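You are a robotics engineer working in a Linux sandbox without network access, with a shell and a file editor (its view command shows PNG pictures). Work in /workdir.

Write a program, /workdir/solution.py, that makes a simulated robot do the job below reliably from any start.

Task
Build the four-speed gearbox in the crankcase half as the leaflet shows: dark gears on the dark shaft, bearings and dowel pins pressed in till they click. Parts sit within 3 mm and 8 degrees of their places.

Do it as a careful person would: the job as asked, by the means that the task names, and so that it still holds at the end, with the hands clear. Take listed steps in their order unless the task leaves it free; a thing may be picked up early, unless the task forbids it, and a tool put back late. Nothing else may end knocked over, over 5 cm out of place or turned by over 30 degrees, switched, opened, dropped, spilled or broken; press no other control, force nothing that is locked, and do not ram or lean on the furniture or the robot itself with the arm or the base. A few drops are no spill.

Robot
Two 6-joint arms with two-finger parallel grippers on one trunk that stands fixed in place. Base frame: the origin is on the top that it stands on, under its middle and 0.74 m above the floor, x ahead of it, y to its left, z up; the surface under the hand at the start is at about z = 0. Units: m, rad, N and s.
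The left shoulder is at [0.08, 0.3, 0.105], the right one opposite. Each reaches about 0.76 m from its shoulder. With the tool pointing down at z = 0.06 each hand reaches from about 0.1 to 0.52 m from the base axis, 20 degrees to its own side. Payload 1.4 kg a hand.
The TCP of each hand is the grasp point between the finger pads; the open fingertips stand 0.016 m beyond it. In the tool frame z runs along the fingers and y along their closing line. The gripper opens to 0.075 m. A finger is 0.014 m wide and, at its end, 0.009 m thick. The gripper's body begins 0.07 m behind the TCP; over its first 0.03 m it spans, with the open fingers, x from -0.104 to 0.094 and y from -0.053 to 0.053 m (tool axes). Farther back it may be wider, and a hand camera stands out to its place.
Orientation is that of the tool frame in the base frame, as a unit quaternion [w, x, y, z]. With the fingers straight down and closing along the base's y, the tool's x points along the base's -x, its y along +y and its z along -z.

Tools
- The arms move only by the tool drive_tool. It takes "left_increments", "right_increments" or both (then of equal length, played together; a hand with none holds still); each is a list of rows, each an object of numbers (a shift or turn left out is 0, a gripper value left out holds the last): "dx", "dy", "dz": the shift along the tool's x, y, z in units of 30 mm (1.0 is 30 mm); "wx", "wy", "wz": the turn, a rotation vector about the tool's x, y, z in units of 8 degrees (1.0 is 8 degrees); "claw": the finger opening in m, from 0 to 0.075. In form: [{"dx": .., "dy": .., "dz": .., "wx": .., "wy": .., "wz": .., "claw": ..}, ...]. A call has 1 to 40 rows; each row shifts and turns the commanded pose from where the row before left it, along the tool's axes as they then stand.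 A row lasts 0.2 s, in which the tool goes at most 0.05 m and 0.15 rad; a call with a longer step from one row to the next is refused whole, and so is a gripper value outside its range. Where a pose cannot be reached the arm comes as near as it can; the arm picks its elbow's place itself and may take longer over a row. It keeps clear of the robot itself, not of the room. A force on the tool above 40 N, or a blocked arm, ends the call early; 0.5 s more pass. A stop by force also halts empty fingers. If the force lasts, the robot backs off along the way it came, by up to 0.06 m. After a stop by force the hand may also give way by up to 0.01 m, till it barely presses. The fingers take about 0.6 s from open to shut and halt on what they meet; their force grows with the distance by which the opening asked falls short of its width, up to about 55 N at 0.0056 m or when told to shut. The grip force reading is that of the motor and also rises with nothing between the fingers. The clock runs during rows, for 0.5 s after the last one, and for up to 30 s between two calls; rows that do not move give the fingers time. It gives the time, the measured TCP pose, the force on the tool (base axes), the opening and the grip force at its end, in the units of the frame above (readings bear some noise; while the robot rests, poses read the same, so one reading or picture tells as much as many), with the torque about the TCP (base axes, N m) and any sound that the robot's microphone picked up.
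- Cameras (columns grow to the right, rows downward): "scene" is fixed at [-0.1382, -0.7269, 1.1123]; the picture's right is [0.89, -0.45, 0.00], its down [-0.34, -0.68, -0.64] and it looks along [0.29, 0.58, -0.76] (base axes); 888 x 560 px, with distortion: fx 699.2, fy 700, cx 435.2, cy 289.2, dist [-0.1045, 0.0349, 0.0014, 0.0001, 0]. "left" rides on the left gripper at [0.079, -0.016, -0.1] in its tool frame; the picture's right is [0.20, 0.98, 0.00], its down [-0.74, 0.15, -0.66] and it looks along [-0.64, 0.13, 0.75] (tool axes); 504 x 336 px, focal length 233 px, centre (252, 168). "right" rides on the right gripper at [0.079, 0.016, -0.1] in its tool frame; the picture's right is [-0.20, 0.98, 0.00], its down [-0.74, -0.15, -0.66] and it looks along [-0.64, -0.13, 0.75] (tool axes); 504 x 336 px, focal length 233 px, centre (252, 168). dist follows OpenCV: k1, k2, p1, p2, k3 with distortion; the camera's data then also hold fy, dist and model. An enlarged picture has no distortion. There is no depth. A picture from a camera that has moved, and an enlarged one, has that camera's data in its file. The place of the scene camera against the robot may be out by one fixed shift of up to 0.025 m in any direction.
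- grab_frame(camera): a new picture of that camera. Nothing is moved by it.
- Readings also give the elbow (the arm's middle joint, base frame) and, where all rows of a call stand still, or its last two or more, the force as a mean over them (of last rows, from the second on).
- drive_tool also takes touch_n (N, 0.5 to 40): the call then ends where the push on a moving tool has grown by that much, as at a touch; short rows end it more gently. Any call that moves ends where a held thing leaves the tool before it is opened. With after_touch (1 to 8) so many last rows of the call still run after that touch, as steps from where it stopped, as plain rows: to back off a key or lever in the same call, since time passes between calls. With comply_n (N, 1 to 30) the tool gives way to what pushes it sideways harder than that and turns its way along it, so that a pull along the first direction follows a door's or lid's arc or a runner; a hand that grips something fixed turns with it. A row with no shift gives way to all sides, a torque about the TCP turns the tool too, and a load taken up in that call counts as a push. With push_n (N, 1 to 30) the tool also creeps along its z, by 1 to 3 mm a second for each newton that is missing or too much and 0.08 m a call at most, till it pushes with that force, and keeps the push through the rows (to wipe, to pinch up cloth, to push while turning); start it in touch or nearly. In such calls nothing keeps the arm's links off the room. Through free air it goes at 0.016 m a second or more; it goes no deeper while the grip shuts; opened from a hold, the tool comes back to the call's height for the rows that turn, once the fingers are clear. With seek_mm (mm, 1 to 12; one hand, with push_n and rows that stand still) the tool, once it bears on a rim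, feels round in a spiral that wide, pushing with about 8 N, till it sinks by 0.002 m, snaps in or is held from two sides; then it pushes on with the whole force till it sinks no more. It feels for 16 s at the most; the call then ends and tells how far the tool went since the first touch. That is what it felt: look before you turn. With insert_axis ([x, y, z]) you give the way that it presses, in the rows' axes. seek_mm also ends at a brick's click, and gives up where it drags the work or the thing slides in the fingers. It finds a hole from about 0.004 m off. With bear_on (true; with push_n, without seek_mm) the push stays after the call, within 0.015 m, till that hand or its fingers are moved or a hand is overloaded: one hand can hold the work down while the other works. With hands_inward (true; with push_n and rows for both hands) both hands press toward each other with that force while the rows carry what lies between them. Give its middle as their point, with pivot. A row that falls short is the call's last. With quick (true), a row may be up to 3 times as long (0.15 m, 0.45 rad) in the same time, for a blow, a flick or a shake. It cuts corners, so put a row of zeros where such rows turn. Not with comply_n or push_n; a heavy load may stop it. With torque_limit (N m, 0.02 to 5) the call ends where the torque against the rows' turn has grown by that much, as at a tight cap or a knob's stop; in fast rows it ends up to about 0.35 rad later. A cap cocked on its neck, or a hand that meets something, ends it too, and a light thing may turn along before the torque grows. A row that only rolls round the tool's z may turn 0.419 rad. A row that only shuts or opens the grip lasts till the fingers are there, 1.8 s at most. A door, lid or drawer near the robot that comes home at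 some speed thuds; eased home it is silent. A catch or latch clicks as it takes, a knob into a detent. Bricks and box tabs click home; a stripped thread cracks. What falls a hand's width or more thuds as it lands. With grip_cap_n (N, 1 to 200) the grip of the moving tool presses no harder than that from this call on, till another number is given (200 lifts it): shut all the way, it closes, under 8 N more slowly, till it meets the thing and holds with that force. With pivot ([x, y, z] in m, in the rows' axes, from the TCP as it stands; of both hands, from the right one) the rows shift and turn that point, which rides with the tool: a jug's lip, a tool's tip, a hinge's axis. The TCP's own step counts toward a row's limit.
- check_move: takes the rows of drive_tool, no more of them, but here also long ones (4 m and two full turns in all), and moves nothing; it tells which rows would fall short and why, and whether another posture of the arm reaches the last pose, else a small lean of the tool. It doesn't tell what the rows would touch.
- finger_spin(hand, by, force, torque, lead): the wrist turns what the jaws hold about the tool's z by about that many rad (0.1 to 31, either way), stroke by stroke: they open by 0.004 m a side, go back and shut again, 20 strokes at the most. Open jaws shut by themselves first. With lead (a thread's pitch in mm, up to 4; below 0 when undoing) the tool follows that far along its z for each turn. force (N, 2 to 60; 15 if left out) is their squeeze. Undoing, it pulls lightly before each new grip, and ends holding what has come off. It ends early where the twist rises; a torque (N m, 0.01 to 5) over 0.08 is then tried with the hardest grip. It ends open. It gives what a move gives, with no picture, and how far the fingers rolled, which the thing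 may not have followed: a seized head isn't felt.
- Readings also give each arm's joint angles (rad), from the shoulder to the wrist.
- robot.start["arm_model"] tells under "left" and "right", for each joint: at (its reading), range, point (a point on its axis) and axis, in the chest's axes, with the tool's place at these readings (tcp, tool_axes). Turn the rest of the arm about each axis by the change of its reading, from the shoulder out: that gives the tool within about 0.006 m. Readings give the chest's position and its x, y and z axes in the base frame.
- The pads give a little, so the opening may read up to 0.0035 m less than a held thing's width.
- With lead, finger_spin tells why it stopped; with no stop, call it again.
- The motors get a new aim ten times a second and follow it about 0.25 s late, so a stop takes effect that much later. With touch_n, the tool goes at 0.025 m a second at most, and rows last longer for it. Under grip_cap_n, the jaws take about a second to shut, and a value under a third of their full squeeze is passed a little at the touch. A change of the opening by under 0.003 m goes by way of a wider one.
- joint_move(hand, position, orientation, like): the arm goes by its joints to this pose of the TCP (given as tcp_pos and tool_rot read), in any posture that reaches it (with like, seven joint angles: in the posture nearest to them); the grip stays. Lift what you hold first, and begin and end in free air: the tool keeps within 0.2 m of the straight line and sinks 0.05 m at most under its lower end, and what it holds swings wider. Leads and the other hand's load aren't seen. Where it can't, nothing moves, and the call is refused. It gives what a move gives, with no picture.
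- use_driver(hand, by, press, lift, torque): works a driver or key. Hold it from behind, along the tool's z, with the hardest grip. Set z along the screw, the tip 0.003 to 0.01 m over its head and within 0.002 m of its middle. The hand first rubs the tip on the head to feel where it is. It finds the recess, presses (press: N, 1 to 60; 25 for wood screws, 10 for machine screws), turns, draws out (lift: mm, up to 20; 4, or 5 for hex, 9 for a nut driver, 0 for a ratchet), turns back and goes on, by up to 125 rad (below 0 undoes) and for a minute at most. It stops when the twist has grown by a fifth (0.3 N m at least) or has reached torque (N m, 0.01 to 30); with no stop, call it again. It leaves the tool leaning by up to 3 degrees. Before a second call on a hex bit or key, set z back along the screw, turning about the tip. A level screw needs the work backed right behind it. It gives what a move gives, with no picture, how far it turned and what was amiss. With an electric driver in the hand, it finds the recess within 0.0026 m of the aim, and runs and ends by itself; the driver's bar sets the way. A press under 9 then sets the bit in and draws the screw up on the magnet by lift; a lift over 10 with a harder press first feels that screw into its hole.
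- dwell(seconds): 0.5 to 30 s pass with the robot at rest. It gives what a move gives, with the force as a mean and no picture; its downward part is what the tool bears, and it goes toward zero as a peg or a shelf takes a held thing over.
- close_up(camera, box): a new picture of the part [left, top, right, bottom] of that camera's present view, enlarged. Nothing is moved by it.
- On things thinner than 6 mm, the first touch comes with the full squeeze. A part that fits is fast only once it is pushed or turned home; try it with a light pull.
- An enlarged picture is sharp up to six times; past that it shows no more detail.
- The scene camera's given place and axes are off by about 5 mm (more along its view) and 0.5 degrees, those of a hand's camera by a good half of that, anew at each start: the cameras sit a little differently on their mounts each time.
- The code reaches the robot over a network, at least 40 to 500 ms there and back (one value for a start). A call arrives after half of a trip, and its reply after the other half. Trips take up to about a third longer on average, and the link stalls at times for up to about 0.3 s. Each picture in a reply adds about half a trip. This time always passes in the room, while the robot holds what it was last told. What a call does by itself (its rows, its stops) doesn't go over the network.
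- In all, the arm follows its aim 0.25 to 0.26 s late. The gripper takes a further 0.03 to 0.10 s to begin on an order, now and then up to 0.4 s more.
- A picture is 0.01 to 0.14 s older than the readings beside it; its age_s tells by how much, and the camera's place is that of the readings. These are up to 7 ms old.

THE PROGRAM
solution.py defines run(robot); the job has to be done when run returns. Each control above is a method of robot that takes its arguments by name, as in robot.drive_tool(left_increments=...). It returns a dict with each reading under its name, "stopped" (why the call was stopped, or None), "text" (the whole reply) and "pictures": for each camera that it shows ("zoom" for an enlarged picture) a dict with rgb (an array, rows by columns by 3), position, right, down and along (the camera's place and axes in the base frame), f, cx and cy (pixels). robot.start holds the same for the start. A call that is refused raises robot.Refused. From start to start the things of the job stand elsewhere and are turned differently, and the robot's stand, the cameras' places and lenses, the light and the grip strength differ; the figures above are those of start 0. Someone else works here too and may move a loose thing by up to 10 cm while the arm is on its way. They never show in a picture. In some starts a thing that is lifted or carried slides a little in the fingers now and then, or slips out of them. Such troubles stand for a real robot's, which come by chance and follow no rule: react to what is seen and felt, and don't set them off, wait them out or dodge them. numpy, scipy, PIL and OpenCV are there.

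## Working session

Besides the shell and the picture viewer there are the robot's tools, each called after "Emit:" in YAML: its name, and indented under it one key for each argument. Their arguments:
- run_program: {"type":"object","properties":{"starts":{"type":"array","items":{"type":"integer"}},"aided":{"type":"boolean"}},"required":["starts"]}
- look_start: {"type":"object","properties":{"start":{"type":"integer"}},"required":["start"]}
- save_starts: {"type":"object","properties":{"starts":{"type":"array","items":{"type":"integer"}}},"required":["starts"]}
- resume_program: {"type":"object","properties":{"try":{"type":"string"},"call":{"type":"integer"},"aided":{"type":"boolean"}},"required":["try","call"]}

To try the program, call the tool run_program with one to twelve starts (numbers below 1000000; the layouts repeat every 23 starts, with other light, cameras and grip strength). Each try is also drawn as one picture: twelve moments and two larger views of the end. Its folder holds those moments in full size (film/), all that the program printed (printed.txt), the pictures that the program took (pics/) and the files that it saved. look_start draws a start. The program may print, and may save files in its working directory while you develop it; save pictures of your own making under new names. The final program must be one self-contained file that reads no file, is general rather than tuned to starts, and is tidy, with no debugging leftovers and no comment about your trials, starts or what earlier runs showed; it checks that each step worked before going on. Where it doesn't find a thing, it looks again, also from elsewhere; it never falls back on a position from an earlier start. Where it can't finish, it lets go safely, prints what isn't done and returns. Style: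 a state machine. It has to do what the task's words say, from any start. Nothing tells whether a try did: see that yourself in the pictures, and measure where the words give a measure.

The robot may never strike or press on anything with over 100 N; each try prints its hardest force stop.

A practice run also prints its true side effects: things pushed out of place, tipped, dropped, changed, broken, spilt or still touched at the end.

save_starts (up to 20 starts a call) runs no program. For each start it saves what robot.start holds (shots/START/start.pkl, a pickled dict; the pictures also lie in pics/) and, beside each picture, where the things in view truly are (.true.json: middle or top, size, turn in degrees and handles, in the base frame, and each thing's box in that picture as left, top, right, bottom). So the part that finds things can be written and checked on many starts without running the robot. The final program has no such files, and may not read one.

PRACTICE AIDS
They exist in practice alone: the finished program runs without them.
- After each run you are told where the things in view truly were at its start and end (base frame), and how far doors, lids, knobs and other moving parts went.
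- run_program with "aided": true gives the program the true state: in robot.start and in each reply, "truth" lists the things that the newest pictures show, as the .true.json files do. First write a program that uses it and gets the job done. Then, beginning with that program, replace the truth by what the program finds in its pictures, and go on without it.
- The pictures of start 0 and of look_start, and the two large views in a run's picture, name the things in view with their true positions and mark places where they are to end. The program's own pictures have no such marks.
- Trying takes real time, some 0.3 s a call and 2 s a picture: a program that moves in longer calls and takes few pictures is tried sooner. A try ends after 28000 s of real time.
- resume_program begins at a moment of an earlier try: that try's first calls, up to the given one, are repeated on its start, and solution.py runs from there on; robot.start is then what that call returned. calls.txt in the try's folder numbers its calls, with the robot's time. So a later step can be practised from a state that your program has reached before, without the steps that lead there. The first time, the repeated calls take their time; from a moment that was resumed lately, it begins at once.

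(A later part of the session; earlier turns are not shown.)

```bash
cd /workdir; cat src/f_planner.py
```

```text
# ---------------------------------------------------------------- room to move

def column(frame, top, radius=0.0, half=(0.0, 0.0), slope=0.0):
    """An obstacle that rises from the bench: a rounded box in plan, whose top may slope along its x."""
    return [*frame[:2, 3], heading(frame[:2, 0]), *half, radius, top, slope]


def gaps(columns, balls):
    """How far each ball (x, y, z, radius) is beside and above each column."""
    x, y, yaw, half_u, half_v, radius, top, slope = columns.T.astype(np.float32)
    balls = balls.astype(np.float32)[..., None]
    dx, dy = balls[..., 0, :] - x, balls[..., 1, :] - y
    u, v = dx * np.cos(yaw) + dy * np.sin(yaw), dy * np.cos(yaw) - dx * np.sin(yaw)
    beside = np.hypot(np.maximum(np.abs(u) - half_u, 0), np.maximum(np.abs(v) - half_v, 0)) - radius
    above = balls[..., 2, :] - top - slope * np.clip(u, -half_u, half_u)
    return beside - balls[..., 3, :], above - balls[..., 3, :]


def clearances(columns, beside, above):
    """The distance from each column to the nearest ball."""
    above = above / np.hypot(1, columns[:, 7]).astype(np.float32)
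    return np.where(above > 0, np.hypot(np.maximum(beside, 0), above), np.maximum(beside, above)).min(-2)


@cache
def hand_balls(side, opening):
    """Balls that cover the fingers, the gripper's body and its camera, in the tool frame."""
    half, balls = opening / 2 / MM, []
    for z in (TIP / MM, 9, 2, -5, -12, -20, -28, -36, -45, -53):
        back, thick = (np.interp(z, [-61, TIP / MM], ends) for ends in ([-104, TIP_BACK / MM], [25, 7]))
        balls += [(x, sign * (half + y), z, 0) for x in np.linspace(back, 5, int((5 - back) / 11) + 2)
                  for y in (0, thick) for sign in (-1, 1)]
    wide = max(49, half + 21)
    balls += [(x, y, -66, 5) for x in np.linspace(-99, 5, 11) for y in np.linspace(-wide, wide, 11)]
    balls += [(x, y, -85, 10) for x in (-94, -47, 0) for y in (-43, 0, 43)]
    balls += [(-44, 0, z, 32) for z in (-110, -140)] + [(-44, 0, -175, 45), (79, -16 * side, -111, 17)]
    balls += [(x, -x * side / 5, -117, 6) for x in (0, 15, 30, 45, 58)]
    return np.array(balls) * MM


def self_room(side, joints, balls):
    """How much nearer to the bases and to its own upper arm the robot would let a hand come in these postures."""
    upper, _, _, tool = links(side, joints)
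    points = apply(tool, balls[:, :3])
    bases = np.maximum(np.abs(np.abs(points) - shoulder(1) * [1, 1, 0]) - [0.037, 0.105, 0.058], 0)
    beside = apply(inverse(upper), points)
    beside[..., 2] -= np.clip(beside[..., 2], 0, UPPER_ARM)
    return (np.minimum(np.linalg.norm(bases, axis=-1) - 0.005, np.linalg.norm(beside, axis=-1) - 0.047) - balls[:, 3]).min(-1)


def part_balls(shape, frame):
    balls = []
    for radius, low, high in shape.drums:
        if high - low > 3 * radius:
            balls += [(0, 0, z, radius) for z in np.linspace(low + radius, high - radius, 6)]
        else:
            balls += [(*point, 0) for z in (low, high) for point in circle(radius, z, np.inf)[0]]
    return moved_balls(frame, np.array(balls))


def moved_balls(frames, balls):
    centres = apply(frames, balls[:, :3])
    return np.concatenate([centres, np.broadcast_to(balls[:, 3:], centres[..., :1].shape)], -1)


class Bench:
    """What is known to be on the bench."""

    def __init__(self):
        self.case = self.card = self.holder = None
        self.arms, self.loose, self.built = [], [], []

    @property
    def charted(self):
        """Whether it is known where all the long parts are."""
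        known = [part.name for part in self.loose + self.built + [arm.part for arm in self.arms if arm.part]]
        return all(name in known for name, kind in KINDS.items() if kind.shape.height > 0.03)

    @contextmanager
    def changed(self, gone, steps=()):
        """For a while, the bench is as it would be with some loose parts gone and some steps done."""
        loose, built = self.loose, self.built
        self.loose = [part for part in loose if part not in gone]
        self.built = built + [Part(step.kind, self.case @ step.spot) for step in steps]
        yield
        self.loose, self.built = loose, built

    def columns(self, *without):
        """All obstacles, the bench itself first and then the robot's trunk and bases. What topples easily gets a berth."""
        columns = [column(np.eye(4), 0, 5.0), column(np.eye(4), 1.0, 0.055)]
        for arm in self.arms:
            columns += [column(arm.foot, 0.2, 0.04), column(arm.foot, 0.004, 0.01, (0.014, 0.08))]
        if self.case is None:
            return np.array(columns)
        x, y, half_x, half_y, top = np.array(Case.BOARD) * MM
        columns.append(column(self.case @ pose([x, y, 0]), top, 2 * MM, (half_x - 2 * MM, half_y - 2 * MM)))
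        columns.append(column(self.case @ pose([0.012, 0.007, 0]), Case.FLOOR * MM, 0.02, (0.04, 0.064)))
        for start, end in zip(CASE.outline * MM, np.roll(CASE.outline, 1, 0) * MM):
            wall = self.case @ pose([*(start + end) / 2, 0]) @ about(2, heading(end - start))
            columns.append(column(wall, Case.RIM * MM, 3 * MM, (np.linalg.norm(end - start) / 2, 0)))
        for hole, (_, _, top, _, radius) in Case.HOLES.items():
            columns.append(column(self.case @ CASE.spot(hole, 0), top * MM, radius * MM))
        columns.append(column(self.card @ pose(CARD.middle), CARD.middle[2] + 0.01, 5 * MM,
                              (Card.DEPTH / 2 * MM, Card.WIDTH / 2 * MM), (Card.HIGH - Card.LOW) / Card.DEPTH))
        columns.append(column(self.card @ pose([Card.DEPTH * MM + 0.22, 0, 0]), 2.0, 0.2, (0, 2.0)))
        if self.holder is not None:
            columns.append(column(self.holder, 0.015, 2 * MM, (0.11, 0.045)))
        for part in self.loose + self.built:
            berth = 6 * MM * (part in self.loose and part.tidy and part.shape.height > 0.05 and not part.in_holder)
            for radius, low, high in [] if part in without else part.shape.drums:
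                ends = apply(part.frame, [low * UP, high * UP])
                run = ends[1] - ends[0]
                columns.append(column(pose(ends.mean(0)) @ about(2, heading(run)),
                                      ends[:, 2].max() + radius * np.sin(lean(part.frame)) + berth, radius + berth,
                                      (np.hypot(*run[:2]) / 2, 0)))
        return np.array(columns)

    def room(self, places, without=None):
        """How far each of these places is from the nearest obstacle."""
        return gaps(self.columns(without)[1:], np.c_[places, np.zeros(len(places))])[0].min(1)

    def support(self, places, radius):
        """The height of what a thing of this radius would come to rest on at each of these places."""
        beside, above = gaps(self.columns(), np.c_[places * [1, 1, 0], np.full(len(places), radius)])
        return np.where(beside < 0, -above - radius, 0).max(1)

    def gaps_round(self, part):
        """The low obstacles, and how far a part's outline and its core are beside and above them."""
        balls = np.vstack([part_balls(part.shape, part.frame), [*apply(part.frame, part.shape.middle), 8 * MM]])
        columns = self.columns(*(other for other in self.loose if other.name == part.name))
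        columns = columns[columns[:, 6] < 0.19]
        return columns, *gaps(columns, balls)

    def bears(self, part):
        """Whether a part could rest where it seems to be: neither inside of something nor in the air."""
        if part.in_holder:
            return self.holder is None or np.linalg.norm(part.place - self.holder[:3, 3]) < 0.1
        return abs(clearances(*self.gaps_round(part)).min()) < 8 * MM

    def props(self, part):
        return not part.in_holder and bool(self.gaps_round(part)[1][:, 1:].min() < MM)

    def fixed_blockers(self):
        return [(CASE, self.case), (CARD, self.card)] + [(part.shape, part.frame) for part in self.built]

    def blockers(self, without=None):
        return [(CASE, self.case)] + [(part.shape, part.frame) for part in self.loose + self.built if part is not without]


def near(columns, points, distance):
    beside, _ = gaps(columns, np.c_[points, np.zeros(len(points))])
    return columns[beside.min(0) < distance]


def clearance(bench, frames, balls, without=None):
    """For each of these tool frames, the distance from the balls to the nearest obstacle."""
    columns = near(bench.columns(without), frames[:, :3, 3], 0.17)
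    return np.array([clearances(columns, *gaps(columns, moved_balls(frame, balls))).min() for frame in frames])


# ---------------------------------------------------------------- ways through the air

def aloft(arm, frame, height, radius=1.0, pivot=np.zeros(3)):
    """The joints that bring a point of a tool frame up to a height and in to a radius. The tool is pitched outward as
    needed; near the base it swings about the wrist and gives way outward as it rises."""
    point = apply(frame, pivot)
    outward = (point - shoulder(arm.side)) * [1, 1, 0]
    place = point - unit(outward) * max(np.linalg.norm(outward) - radius, 0) + max(height - point[2], 0) * UP
    facing = about(2, heading(outward))
    frames = pose(place) @ facing @ about(1, -np.arange(0, 80, 2) * DEG) @ facing.T @ pose(-point) @ frame
    wrists = (apply(frames, -TOOL) - shoulder(arm.side)) @ unit(outward)
    frames = shifted(frames, unit(outward), np.maximum(min(wrists[0], 0.2) - wrists, 0))
    frame = frames[np.argmax(np.minimum(joint_room(arm.joints_for(frames)), 0.04))]
    joints = arm.joints_for(shifted(frame, unit(outward), np.linspace(0, min(0.6 * (place - point)[2], 0.05), 8)))
    room = np.minimum(self_room(arm.side, joints, hand_balls(arm.side, 0.055)), 0.015)
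    return joints[np.argmax(np.nan_to_num(room, nan=-1) + np.minimum(joint_room(joints), 0.02))]


def ascent(arm, frame, height, pivot):
    """Postures that take a point of a tool frame straight up to a height."""
    start = apply(frame, pivot)[2]
    return [aloft(arm, frame, level, pivot=pivot) for level in np.linspace(start, max(height, start), 6)[1:]]


def paced(arm, stations, strides):
    """Postures along a path, one for each row; each station has a longest stride, toward which the pace eases."""
    frames = links(arm.side, stations)[-1]
    shifts = np.linalg.norm(np.diff(frames[:, :3, 3], axis=0), axis=1)
    turns = np.linalg.norm(np.diff(frames[:, :3, :3], axis=0), axis=(1, 2)) / np.sqrt(2)
    ways = np.r_[0, np.cumsum(np.maximum(shifts, 0.31 * turns) + 1e-9)]
    fine = np.linspace(0, ways[-1], 200)
    paces = np.minimum((strides + 0.7 * np.abs(fine[:, None] - ways)).min(1), 0.036)
    rows = np.cumsum(fine[1] / paces)
    stops = np.interp(np.linspace(0, rows[-1], int(rows[-1]) + 2)[1:], rows, fine)
    return np.stack([np.interp(stops, ways, angles) for angles in stations.T], 1)


def high_way(arm, ends, goal, pivot, height, radius):
    """Postures that take a point of the tool up to a height, across within a radius and down again."""
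    up, down = (ascent(arm, frame, height, pivot) for frame in ends)
    corners = [up[-1], *(aloft(arm, frame, height, radius, pivot) for frame in ends), down[-1]]
    across = [np.linspace(start, end, count, endpoint=False)[1:]
              for start, end, count in zip(corners, corners[1:], (5, 20, 5))]
    return np.vstack([arm.joints, *up, across[0], corners[1], across[1], corners[2], across[2], *down[::-1], goal])


def skimming(bench, frames, balls, pivot):
    """How high a point of the tool must be along these frames: rising in good time, and only once."""
    levels = apply(frames, pivot)[:, 2]
    beside, above = gaps(near(bench.columns(), frames[:, :3, 3], 0.17), moved_balls(frames, balls))
    heights = levels + np.where(beside < 0.035, 0.03 - above, -1).max((1, 2))
    heights[[0, -1]] = np.maximum(heights, levels)[[0, -1]]
    return np.minimum(np.maximum.accumulate(heights), np.maximum.accumulate(heights[::-1])[::-1])


def low_ways(arm, bench, ends, goal, balls, pivot, ceiling):
    """Chains of postures that carry a part low over the bench, straight or in a bow, the lowest first."""
    straight = arm.calibration.tool(np.linspace(arm.joints, goal, 28))
    aside = np.cross(UP, ends[1, :3, 3] - ends[0, :3, 3])
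    options = []
    for bow in (0, 0.15, -0.15, 0.3, -0.3):
        frames = shifted(straight, bow * aside, np.sin(np.linspace(0, np.pi, len(straight))))
        heights = skimming(bench, frames, balls, pivot)
        options.append((heights.mean() + 0.05 * abs(bow), frames, np.minimum(heights, ceiling)))
    for _, frames, heights in sorted(options, key=lambda option: option[0])[:3]:
        frames = raised(frames, heights - apply(frames, pivot)[:, 2])
        across = np.array([aloft(arm, frame, 0, pivot=pivot) for frame in frames])
        if joint_room(across).min() > 0.02:
            up, down = (ascent(arm, frame, height, pivot) for frame, height in zip(ends, heights[[0, -1]]))
            steps = [np.linspace(start, end, 3)[1:] for start, end in zip(across, across[1:])]
            yield np.vstack([arm.joints, *up, *steps, *down[::-1], goal])


def ways(arm, bench, ends, goal, balls, pivot, low):
    """Ever higher ways between two tool frames; the high ones pass above all loose things, known or not."""
    points = apply(ends, pivot)
    hang = (points[:, 2] - apply(ends, balls[:, :3])[..., 2].min(1)).max()
    if np.linalg.norm((points[1] - points[0])[:2]) < 0.05:
        yield high_way(arm, ends, goal, pivot, points[:, 2].max(), 1.0)
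    if low:
        yield from low_ways(arm, bench, ends, goal, balls, pivot, 0.16 + hang)
    for height in (0.135, 0.165, 0.2):
        for radius in (1.0, 0.33):
            yield high_way(arm, ends, goal, pivot, height + hang, radius)


def route(arm, bench, goal, balls, pivot, low):
    """The path to a goal posture along the first way that is clear, or else along the clearest."""
    ends = np.array([arm.tool, arm.calibration.tool(goal)])
    best, best_slack = None, -np.inf
    for stations in ways(arm, bench, ends, goal, balls, pivot, low):
        if np.isnan(stations).any():
            continue
        frames = arm.calibration.tool(stations)
        clear = np.minimum(clearance(bench, frames, balls), self_room(arm.side, stations, balls) + 0.02)
        distances = np.linalg.norm(frames[:, None, :3, 3] - ends[:, :3, 3], axis=-1)
        slack = (clear - np.minimum((clear[[0, -1]] - 3 * MM + 0.15 * distances).min(1), 0.025)).min()
        slack = min(slack, 0.3 * (joint_room(stations[1:]).min() + 0.01))
        if slack > best_slack:
            strides = np.maximum(0.6 * clear, 8 * MM)
            strides[[0, -1]] = 8 * MM
            best, best_slack = paced(arm, stations, strides), slack
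        if slack >= 0:
            break
    if best is None:
        raise Interrupted("no way there")
    return best


def vantage(arm, point, height, turn=0.0):
    """A posture from which the hand camera overlooks the bench round a point, from a side given by turn."""
    outward = (point - shoulder(arm.side)) * [1, 1, 0]
    distance = np.linalg.norm(outward)
    place = shoulder(arm.side) * [1, 1, 0] + unit(outward) * np.clip(distance, 0.28, 0.53)
    inward = about(1, 2.2 * max(0.28 - distance, 0))
    return aloft(arm, pose(place) @ about(2, heading(outward) + turn) @ pose([-0.13, 0, 0]) @ inward @ DOWN, height)
```

```bash
cd /workdir; cat src/e_arm.py; cat dev/r77.py
```

```text
# ---------------------------------------------------------------- the robot

DOWN = about(1, np.pi)
JOINT_LOW = np.array([-2.583, -1.535, 0.035, -1.535, 0.035, -2.059])
JOINT_HIGH = np.array([3.019, 2.059, 3.054, 1.535, 3.106, 2.059])
UPPER_ARM, FOREARM, WRIST, TOOL = 0.264, np.array([0.245, 0, 0.06]), 0.074, np.array([0.044, 0, 0.1662])
WIDEST = 0.075
TIP_BACK, TIP_FRONT, TIP = -6.5 * MM, 5.3 * MM, 16.7 * MM


def shoulder(side):
    return np.array([0.06, 0.3 * side, 0.105])


def links(side, joints):
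    """The frames of the upper arm, the forearm, the wrist and the tool."""
    q = np.moveaxis(joints, -1, 0)
    upper = pose(shoulder(side)) @ about(2, -side * q[0]) @ pose([0.02, 0, 0]) @ about(1, q[1])
    fore = upper @ pose(UPPER_ARM * UP) @ about(1, q[2] - np.pi / 2)
    wrist = fore @ pose(FOREARM) @ about(1, q[3] - np.pi / 2) @ pose(-WRIST * UP)
    return upper, fore, wrist, wrist @ about(0, side * (q[4] - np.pi / 2)) @ about(2, side * q[5]) @ DOWN @ pose(TOOL)


def solve(side, frames):
    """The joint angles for these tool frames; not a number where they are out of reach."""
    x, y, z = np.moveaxis(apply(frames, -TOOL) - shoulder(side), -1, 0)
    yaw = np.arctan2(y, x)
    hand = about(2, -yaw) @ frames @ DOWN
    pitch = np.arctan2(hand[..., 0, 2], hand[..., 2, 2])
    out, up, reach = np.hypot(x, y) - 0.02 + WRIST * np.sin(pitch), z + WRIST * np.cos(pitch), np.linalg.norm(FOREARM)
    cosine = (out ** 2 + up ** 2 - UPPER_ARM ** 2 - reach ** 2) / (2 * UPPER_ARM * reach)
    bend = np.arccos(np.where(np.abs(cosine) <= 1, cosine, np.nan))
    lift = np.arctan2(out, up) - np.arctan2(reach * np.sin(bend), UPPER_ARM + reach * cosine)
    elbow = bend + np.arctan2(FOREARM[2], FOREARM[0])
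    return np.stack([-side * yaw, lift, elbow, pitch + np.pi - lift - elbow,
                     np.pi / 2 - side * np.arcsin(np.clip(hand[..., 1, 2], -1, 1)),
                     side * np.arctan2(hand[..., 1, 0], hand[..., 1, 1])], -1)


def joint_room(joints):
    """How far a posture is from the nearest joint limit or from the stretched elbow."""
    room = np.minimum(joints - JOINT_LOW, JOINT_HIGH - joints).min(-1)
    return np.nan_to_num(np.minimum(room, 0.5 * (joints[..., 2] - 0.45)), nan=-1.0)


class Fingers:
    """The two fingers as the hand camera sees them, in the tool frame."""
    SECTIONS = [(15.3, -5.5, 3.3), (-12, -31, 8), (-45, -75, 22), (-61, -95, 25)]
    middle = np.zeros(3)
    grain, teeth = 0.5 * MM, 0

    def __init__(self, opening):
        self.half = opening / 2 / MM
        self.pieces = [Convex([(x, side * (self.half + y), z) for z, back, thick in pair
                               for x in (back, 5) for y in (0, thick)])
                       for side in (-1, 1) for pair in zip(self.SECTIONS, self.SECTIONS[1:])]

    def edges(self, eye):
        curves = []
        for side in (-1, 1):
            lines = [[(4.7, 3.3, 13.8), (4.7, 8.0, -12), (4.7, 22.1, -45.2)], [(5, 1, 15.3), (5, 2.4, 15.3)]]
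            if side * eye[1] < (self.half - 2) * MM:
                lines += [[(3.5, 0, 14.5), (-4.5, 0, 14.5)], [(-9.9, 0, 11.8), (-42, 1.4, -25.2)]]
            if abs(eye[1] - side * self.half * MM) > 2 * MM:
                lines.append([(4.7, 0, 13.8), (4.7, 2.3, -35.2)])
            curves += [polyline((np.array(line) + [0, self.half, 0]) * [MM, side * MM, MM], 1.2 * MM) for line in lines]
        return joined(curves)

    def hides(self, points, eye, margin):
        return np.any([piece.hides(points, eye, margin) for piece in self.pieces], 0)


class Calibration:
    """Learns from things seen with the hand camera how far the arm truly is from its readings.

    Its values are the joints' offsets and gains, the wrist's sag, the stand's pose and a local rest at the tool."""
    REST = np.array([0, 0.4, 1.3, 1.4, np.pi / 2, 0])
    LOCAL = np.r_[[1.0 * MM] * 3, [0.3 * DEG] * 3]
    SPREAD = np.r_[np.array([0.6, 0.5, 0.5, 2.5, 1.8, 2.5] + [0.5] * 6 + [1.0]) * DEG,
                   np.array([18, 18, 4]) * MM, np.array([0.4, 0.7, 0.4]) * DEG, LOCAL]

    def __init__(self, side):
        self.side, self.values, self.covariance = side, np.zeros(len(self.SPREAD)), np.diag(self.SPREAD ** 2)
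        self.learnt_at = None

    def offsets(self, joints, values):
        offsets = values[:6] + values[6:12] * np.sin(joints - self.REST)
        offsets[..., 3] += values[12] * np.sin(joints[..., 1:4].sum(-1))
        return offsets

    def stand(self, values):
        return nudged(pose(shoulder(self.side)), values[13:19]) @ pose(-shoulder(self.side))

    def tool(self, joints, values=None):
        joints, values = np.asarray(joints), self.values if values is None else values
        return nudged(self.stand(values) @ links(self.side, joints + self.offsets(joints, values))[-1], values[19:])

    def joints(self, frames):
        local = nudged(np.eye(4), self.values[19:])
        true = solve(self.side, inverse(self.stand(self.values)) @ frames @ inverse(local))
        return true - self.offsets(true - self.offsets(true, self.values), self.values)

    def learn(self, joints, seen, expected, noise):
        """A Kalman update: the thing with this pose in the tool frame stands at expected."""
        def miss(values):
            return twist_between(expected, self.tool(joints, values) @ seen)
        if self.learnt_at is not None:
            kept = np.r_[np.ones(19), np.full(6, 0.95 * np.exp(-np.linalg.norm(joints - self.learnt_at) / 0.25))]
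            self.values = self.values * kept
            self.covariance = self.covariance * np.outer(kept, kept) + np.diag((1 - kept ** 2) * self.SPREAD ** 2)
        values = self.values
        for _ in range(2):
            slope = np.stack([(miss(values + 1e-6 * step) - miss(values)) / 1e-6 for step in np.eye(len(values))], 1)
            surprise = miss(values) + slope @ (self.values - values)
            total = slope @ self.covariance @ slope.T + noise
            excess = max(0.0, surprise @ np.linalg.solve(total, surprise) / 12 - 1)
            covariance = self.covariance + np.diag(np.r_[np.zeros(19), excess * self.LOCAL ** 2])
            gain = covariance @ slope.T @ np.linalg.inv(slope @ covariance @ slope.T + noise)
            values = self.values - gain @ surprise
        self.values, self.covariance, self.learnt_at = values, covariance - gain @ slope @ covariance, joints


class Interrupted(Exception):
    """A move ended early."""


def row(twist):
    return dict(zip(("dx", "dy", "dz", "wx", "wy", "wz"), map(float, twist / np.repeat([0.03, 8 * DEG], 3))))


class Arm:
    """One arm with its gripper and camera. Frames are in the bench frame, as calibrated so far.

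    A joint moves only once its aim leads it by more than a dead band, whose middle and width are learnt on the way;
    at the shoulder both grow with the arm's reach."""
    STIFFNESS = np.array([80, 80, 80, 40, 15, 15.0])
    LEVERS = np.array([0.4, 0.35, 0.35, 0.24, 0.17, 0.05])
    PROBES = 1e-6 * np.vstack([np.zeros(6), np.eye(6)])
    SHOULDER, FINE = 1, [1, 3, 4]

    def __init__(self, robot, name):
        self.robot, self.name, self.side = robot, name, 1 if name == "left" else -1
        self.calibration = Calibration(self.side)
        self.clicked = self.popped = False
        self.load, self.friction = 0.0, 2.5
        self.note(robot.start)
        self.commanded = self.reading
        self.sag, self.band = np.array([0, -4, -3, 0, 0, 0]) * 1e-3, np.array([5, 19, 15, 14, 11, 10]) * 1e-3
        self.lens = View(robot.start["pictures"][name])
        self.stated_mount = inverse(self.commanded) @ self.lens.pose
        self.mount = self.stated_mount

    def note(self, reply):
        w, x, y, z = reply[self.name + "_tool_rot"]
        tool = pose(reply[self.name + "_tcp_pos"], Rotation.from_quat([x, y, z, w]).as_matrix())
        self.posture = list(map(float, reply[self.name + "_joint angles"]))
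        self.joints = np.nanmean([solve(self.side, tool), np.delete(self.posture, 2)], 0)
        self.opening = reply[self.name + "_gripper_width"]
        self.force = np.array(reply.get(self.name + "_mean force") or reply[self.name + "_wrist_force"])
        heard = str(reply.get("heard"))
        self.clicked = self.clicked or "snap" in heard or "click" in heard
        self.popped = self.popped or "pop" in heard

    @property
    def reading(self):
        return links(self.side, self.joints)[-1]

    @property
    def tool(self):
        return self.calibration.tool(self.joints)

    @property
    def aim(self):
        return solve(self.side, self.commanded)

    @property
    def foot(self):
        return self.calibration.stand(self.calibration.values) @ pose(shoulder(self.side))

    def joints_for(self, frames):
        return self.calibration.joints(frames)

    def slopes(self, point):
        """How a point of the tool moves with each joint."""
        places = apply(self.calibration.tool(self.joints + self.PROBES), point)
        return (places[1:] - places[0]) / 1e-6

    def strain(self, joints):
        """By how much each joint's sag and dead band are scaled in a posture."""
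        reach = np.linalg.norm((links(self.side, joints)[2][:3, 3] - shoulder(self.side))[:2])
        return np.where(np.arange(6) == self.SHOULDER, max(reach / 0.33, 0.45), 1.0)

    def balanced(self, joints):
        """The aim that holds a posture against sag and load, in the middle of the dead bands."""
        heights = links(self.side, joints + self.PROBES)[-1][:, 2, 3]
        return joints + self.sag * self.strain(joints) + self.load * (heights[1:] - heights[0]) / 1e-6 / self.STIFFNESS

    def anchor(self):
        """Makes the present pose the commanded one, which the robot changes untold where it stops or falls short."""
        reading = self.reading
        x, y, z, w = Rotation.from_matrix(reading[:3, :3]).as_quat().tolist()
        with suppress(self.robot.Refused):
            self.note(self.robot.joint_move(hand=self.name, position=reading[:3, 3].tolist(), orientation=[w, x, y, z],
                                            like=self.posture))
            self.commanded = reading

    def reaches(self, frame):
        """Asks the robot whether it would go straight to a frame."""
        joints = self.joints_for(frame)
        if np.isnan(joints).any():
            return False
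        twist = twist_between(self.commanded, links(self.side, joints)[-1])
        return "fall short" not in self.robot.check_move(**{self.name + "_increments": [row(twist)]})["text"]

    def send(self, rows):
        reply = self.robot.drive_tool(**{self.name + "_increments": rows})
        self.note(reply)
        if reply["stopped"]:
            self.commanded = self.reading
            raise Interrupted(reply["stopped"])

    def command(self, aims, opening=None, rest=1):
        """Takes the commanded pose through these joint postures, in steps as fine as the robot takes them."""
        rows, commanded = [], self.commanded
        for end in links(self.side, np.array(aims))[-1]:
            twist = twist_between(commanded, end)
            count = int(max(np.linalg.norm(twist[:3]) / 0.049, np.linalg.norm(twist[3:]) / 0.148)) + 1
            for station in between(commanded, end, np.arange(1, count + 1) / count):
                step = twist_between(commanded, station).round(4)
                commanded = nudged(commanded, step)
                rows.append((row(step), commanded))
        rows += [({}, commanded) for _ in range(rest)]
        if opening is not None:
            rows[0][0]["claw"] = float(min(opening, WIDEST))
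        for first in range(0, len(rows), 40):
            batch = rows[first:first + 40]
            try:
                self.send([increments for increments, _ in batch])
            except self.robot.Refused as refusal:
                raise Interrupted(str(refusal)) from refusal
            self.commanded = batch[-1][1]

    def follow(self, path, opening=None, rest=1, free=True, leading=None):
        """Drives through postures, leading each joint by its dead band; free tells that nothing should be touched."""
        start = last = self.joints
        if leading is None:
            leading = np.clip((self.aim - self.balanced(start)) / (self.band * self.strain(start)), -1, 1)
        aims, turn = [], start
        for joints in path:
            turn = np.where((joints - last) * (last - turn) < 0, last, turn)
            leading = np.clip(leading + (joints - last) * self.LEVERS / (0.3 * MM), -1, 1)
            aims.append(self.balanced(joints) + self.band * self.strain(joints) * leading)
            last = joints
        self.command(aims, opening, rest)
        if self_room(self.side, np.array(aims), hand_balls(self.side, self.opening)).min() < 4 * MM:
            self.anchor()
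        if free:
            self.check_free(last)
            surprise = np.clip((last - self.joints) / self.strain(last), -0.008, 0.008) * (np.abs(leading) == 1)
            telling = ((self.joints - turn) * leading > 0.004) | (surprise * leading > 0.003)
            self.sag = np.clip(self.sag + 0.25 * surprise * telling, -0.025, 0.025)
            self.band = np.clip(self.band + 0.12 * surprise * leading * telling, 0.002, 0.035)

    def check_free(self, goal):
        """Makes sure that the tool has reached a posture and feels no more than the usual friction."""
        force, limit = np.linalg.norm(self.force), 5 + 3.5 * self.friction
        self.friction += 0.1 * (min(force, limit) - self.friction)
        if force > limit or np.linalg.norm((links(self.side, goal)[-1] - self.reading)[:3, 3]) > 0.025:
            raise Interrupted("something holds the hand back")

    def line(self, goal, stride=0.01, **options):
        """Moves the tool straight to a frame."""
        twist = twist_between(self.tool, goal)
        count = int(max(np.linalg.norm(twist[:3]), 0.2 * np.linalg.norm(twist[3:])) / stride) + 1
        path = self.joints_for(between(self.tool, goal, np.arange(1, count + 1) / count))
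        if np.isnan(path).any() or joint_room(path[-1]) < -0.1:
            raise Interrupted("out of reach")
        self.follow(np.clip(path, JOINT_LOW + 0.02, JOINT_HIGH - 0.02), **options)

    def nudge(self, change, rows=1, free=True):
        """Turns some joints, while friction holds the others still."""
        self.follow(self.joints + np.outer(np.arange(1, rows + 1) / rows, change), free=free, leading=np.sign(change))

    def fine_change(self, point, target):
        """The turns of shoulder and wrist that bring a point of the tool to a target, and how far each moves it."""
        slopes, change = self.slopes(point), np.zeros(6)
        change[self.FINE] = np.linalg.solve(slopes[self.FINE].T, target - apply(self.tool, point))
        return change, np.abs(change) * np.linalg.norm(slopes, axis=1)

    def centre(self, point, target, height, tolerance, tries=7, free=True):
        """Brings a point of the tool to a height over a target, so that the shoulder alone would take it there."""
        for _ in range(tries):
            change, ways = self.fine_change(point, target)
            lift = self.slopes(point)[self.SHOULDER, 2]
            change[self.SHOULDER] += height / lift
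            ways[self.SHOULDER] = abs(change[self.SHOULDER] * lift)
            amiss = ways > np.where(np.arange(6) == self.SHOULDER, tolerance[1], tolerance[0])
            if not amiss.any():
                return True
            self.nudge(change * amiss, free=free)
        return False

    def lower(self, point, height, free=False):
        """Takes a point of the tool down or up to a height with the shoulder alone, which keeps it over its place."""
        way = height - apply(self.tool, point)[2]
        change = np.eye(6)[self.SHOULDER] * way / self.slopes(point)[self.SHOULDER, 2]
        self.nudge(change, int(abs(way) / (2.5 * MM)) + 1, free)

    def bear(self, newtons):
        """Stretches the soft joints so that the fingertips press straight down with this force."""
        change = self.slopes(TIP * UP) @ (self.force - newtons * UP) / self.STIFFNESS
        self.command(self.aim + np.outer([0.33, 0.67, 1], change))

    def ease(self):
        """Takes back what the arm presses with."""
        for _ in range(3):
            self.command([self.balanced(self.joints)], rest=0)
            if np.linalg.norm(self.force) < 6:
                break

    def press(self, gently=False):
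        """Presses down ever harder till something clicks."""
        for newtons in (10, 15) if gently else (10, 16, 22, 27):
            if not self.clicked:
                self.bear(newtons)
        self.ease()

    def grip(self, opening):
        self.send([{"claw": float(min(opening, WIDEST))}])

    def look(self, points=None):
        """A picture from the resting hand's camera, enlarged round these points if they are given."""
        for _ in range(2):
            self.lens.pose = self.tool @ self.mount
            view = take_picture(self.robot, self.name, self.lens, points)
            drift = twist_between(self.reading @ self.stated_mount, view.pose)
            if np.linalg.norm(drift[:3]) < 1.8 * MM:
                break
            self.send([{}])
        self.stated_mount = nudged(self.stated_mount, 0.2 * np.clip(drift, -1.8 * MM, 1.8 * MM))
        self.joints = solve(self.side, view.pose @ inverse(self.stated_mount))
        view.pose, view.blockers = self.tool @ self.mount, [(Fingers(self.opening), self.tool)]
        return view

    def find_fingers(self):
        """Measures where the camera truly sits from the outline of the fingers."""
        for view in (self.lens, self.look()):
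            view.pose, view.blockers = self.mount, []
            fit = locate(view, Fingers(self.opening), np.eye(4), [4 * MM] * 3 + [0.3 * DEG] * 3, 8 * MM)
            if fit.quality > 0.55:
                self.mount = inverse(fit.frame) @ self.mount
                return

    def learn(self, view, fit, expected, doubt):
        """Improves the calibration by a fit of a thing known to be at expected, give or take doubt along and about
        the bench's axes. The view and the fit move along."""
        before, axes = self.tool, np.kron(np.eye(2), expected[:3, :3])
        noise = np.linalg.inv(fit.information + np.diag([1e3] * 3 + [1.0] * 3)) + axes.T @ np.diag(np.square(doubt)) @ axes
        self.calibration.learn(self.joints, inverse(before) @ fit.frame, expected, noise)
        change = self.tool @ inverse(before)
        fit.frame = change @ fit.frame
        view.pose, view.blockers[0] = change @ view.pose, (Fingers(self.opening), self.tool)


def take_picture(robot, camera, whole, points):
    """The camera's picture, enlarged as far as these points allow; whole is a full view from the same place."""
    if points is not None:
        pixels = np.clip(whole.project(np.asarray(points)), 0, whole.size)
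        low, high = pixels.min(0), pixels.max(0)
        share = max(((high - low) / whole.size).max(), 1 / 6)
        if share < 0.9:
            corner = np.clip((low + high - share * whole.size) / 2, 0, (1 - share) * whole.size)
            box = [int(round(value)) for value in (*corner, *(corner + share * whole.size))]
            return View(robot.close_up(camera=camera, box=box)["pictures"]["zoom"])
    return View(robot.grab_frame(camera=camera)["pictures"][camera])
from st import *
run='024_start77'
job=load_state(run,18);h=job.hands[1];b=job.bench
v=loadv('/workdir/runs/025_start77/pics/695_zoom');d=pickle.load(open('/workdir/runs/024_start77/state18.pkl','rb'))['arms'][1]
h.joints=solve(-1,v.pose@inverse(d['stated']));h.commanded=h.reading;h.opening=0.0081
print('joints',h.joints.round(2),'tool',mm(h.tool[:3,3]))
part=b.loose[0];plan=plan_step(b,job.step,[part],h);job.plan=plan;job.hand=h
print(plan.cost,[(q.name,mm(q.place)) for q in b.loose],len(b.built));plan.stop=Part('dowel pin',pose([0.244,-0.0074,0]))
b.loose.remove(part);h.part=part;h.carried=inverse(h.tool)@pose(apply(h.tool,[0.0147,0,0.0261]))
options=[]
for stop in [plan.stop,*stops_for(b,part)]:
    rating=rate_loose(h,stop,h.hold[None],part,0.1)
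    costs=rating.cost[0]+30*(rating.short[0]>drop_allowed(stop))+5*(stop is not plan.stop)
    options+=zip(costs,rating.frames,rating.short[0])
c,job.goal,short=min(options,key=lambda o:o[0])
goal=h.joints_for(job.tool_at(short+LOOK_RISE));print('goal',goal.round(2),c)
balls=h.balls();pivot=h.carried[:3,3];ends=np.array([h.tool,h.calibration.tool(goal)])
for stations in ways(h,b,ends,goal,balls,pivot,True):
    if np.isnan(stations).any(): print('nan');continue
    frames=h.calibration.tool(stations);cl=clearance(b,frames,balls);sr=self_room(h.side,stations,balls)
    clear=np.minimum(cl,sr+0.02)
    distances=np.linalg.norm(frames[:,None,:3,3]-ends[:,:3,3],axis=-1)
    slack=(clear-np.minimum((clear[[0,-1]]-3*MM+0.15*distances).min(1),0.025)).min()
    print('slack',mm(slack),'jr',joint_room(stations[1:]).min().round(2),'clear',mm(cl[:24]).round(),'self',mm(sr[:24:2]).round())
    print('   ',mm(apply(frames,pivot)[:30:3]).round().astype(int).tolist())
    if slack>=0:break
pickle.dump((h.joints,goal,h.carried),open('/tmp/r77.pkl','wb'))
```

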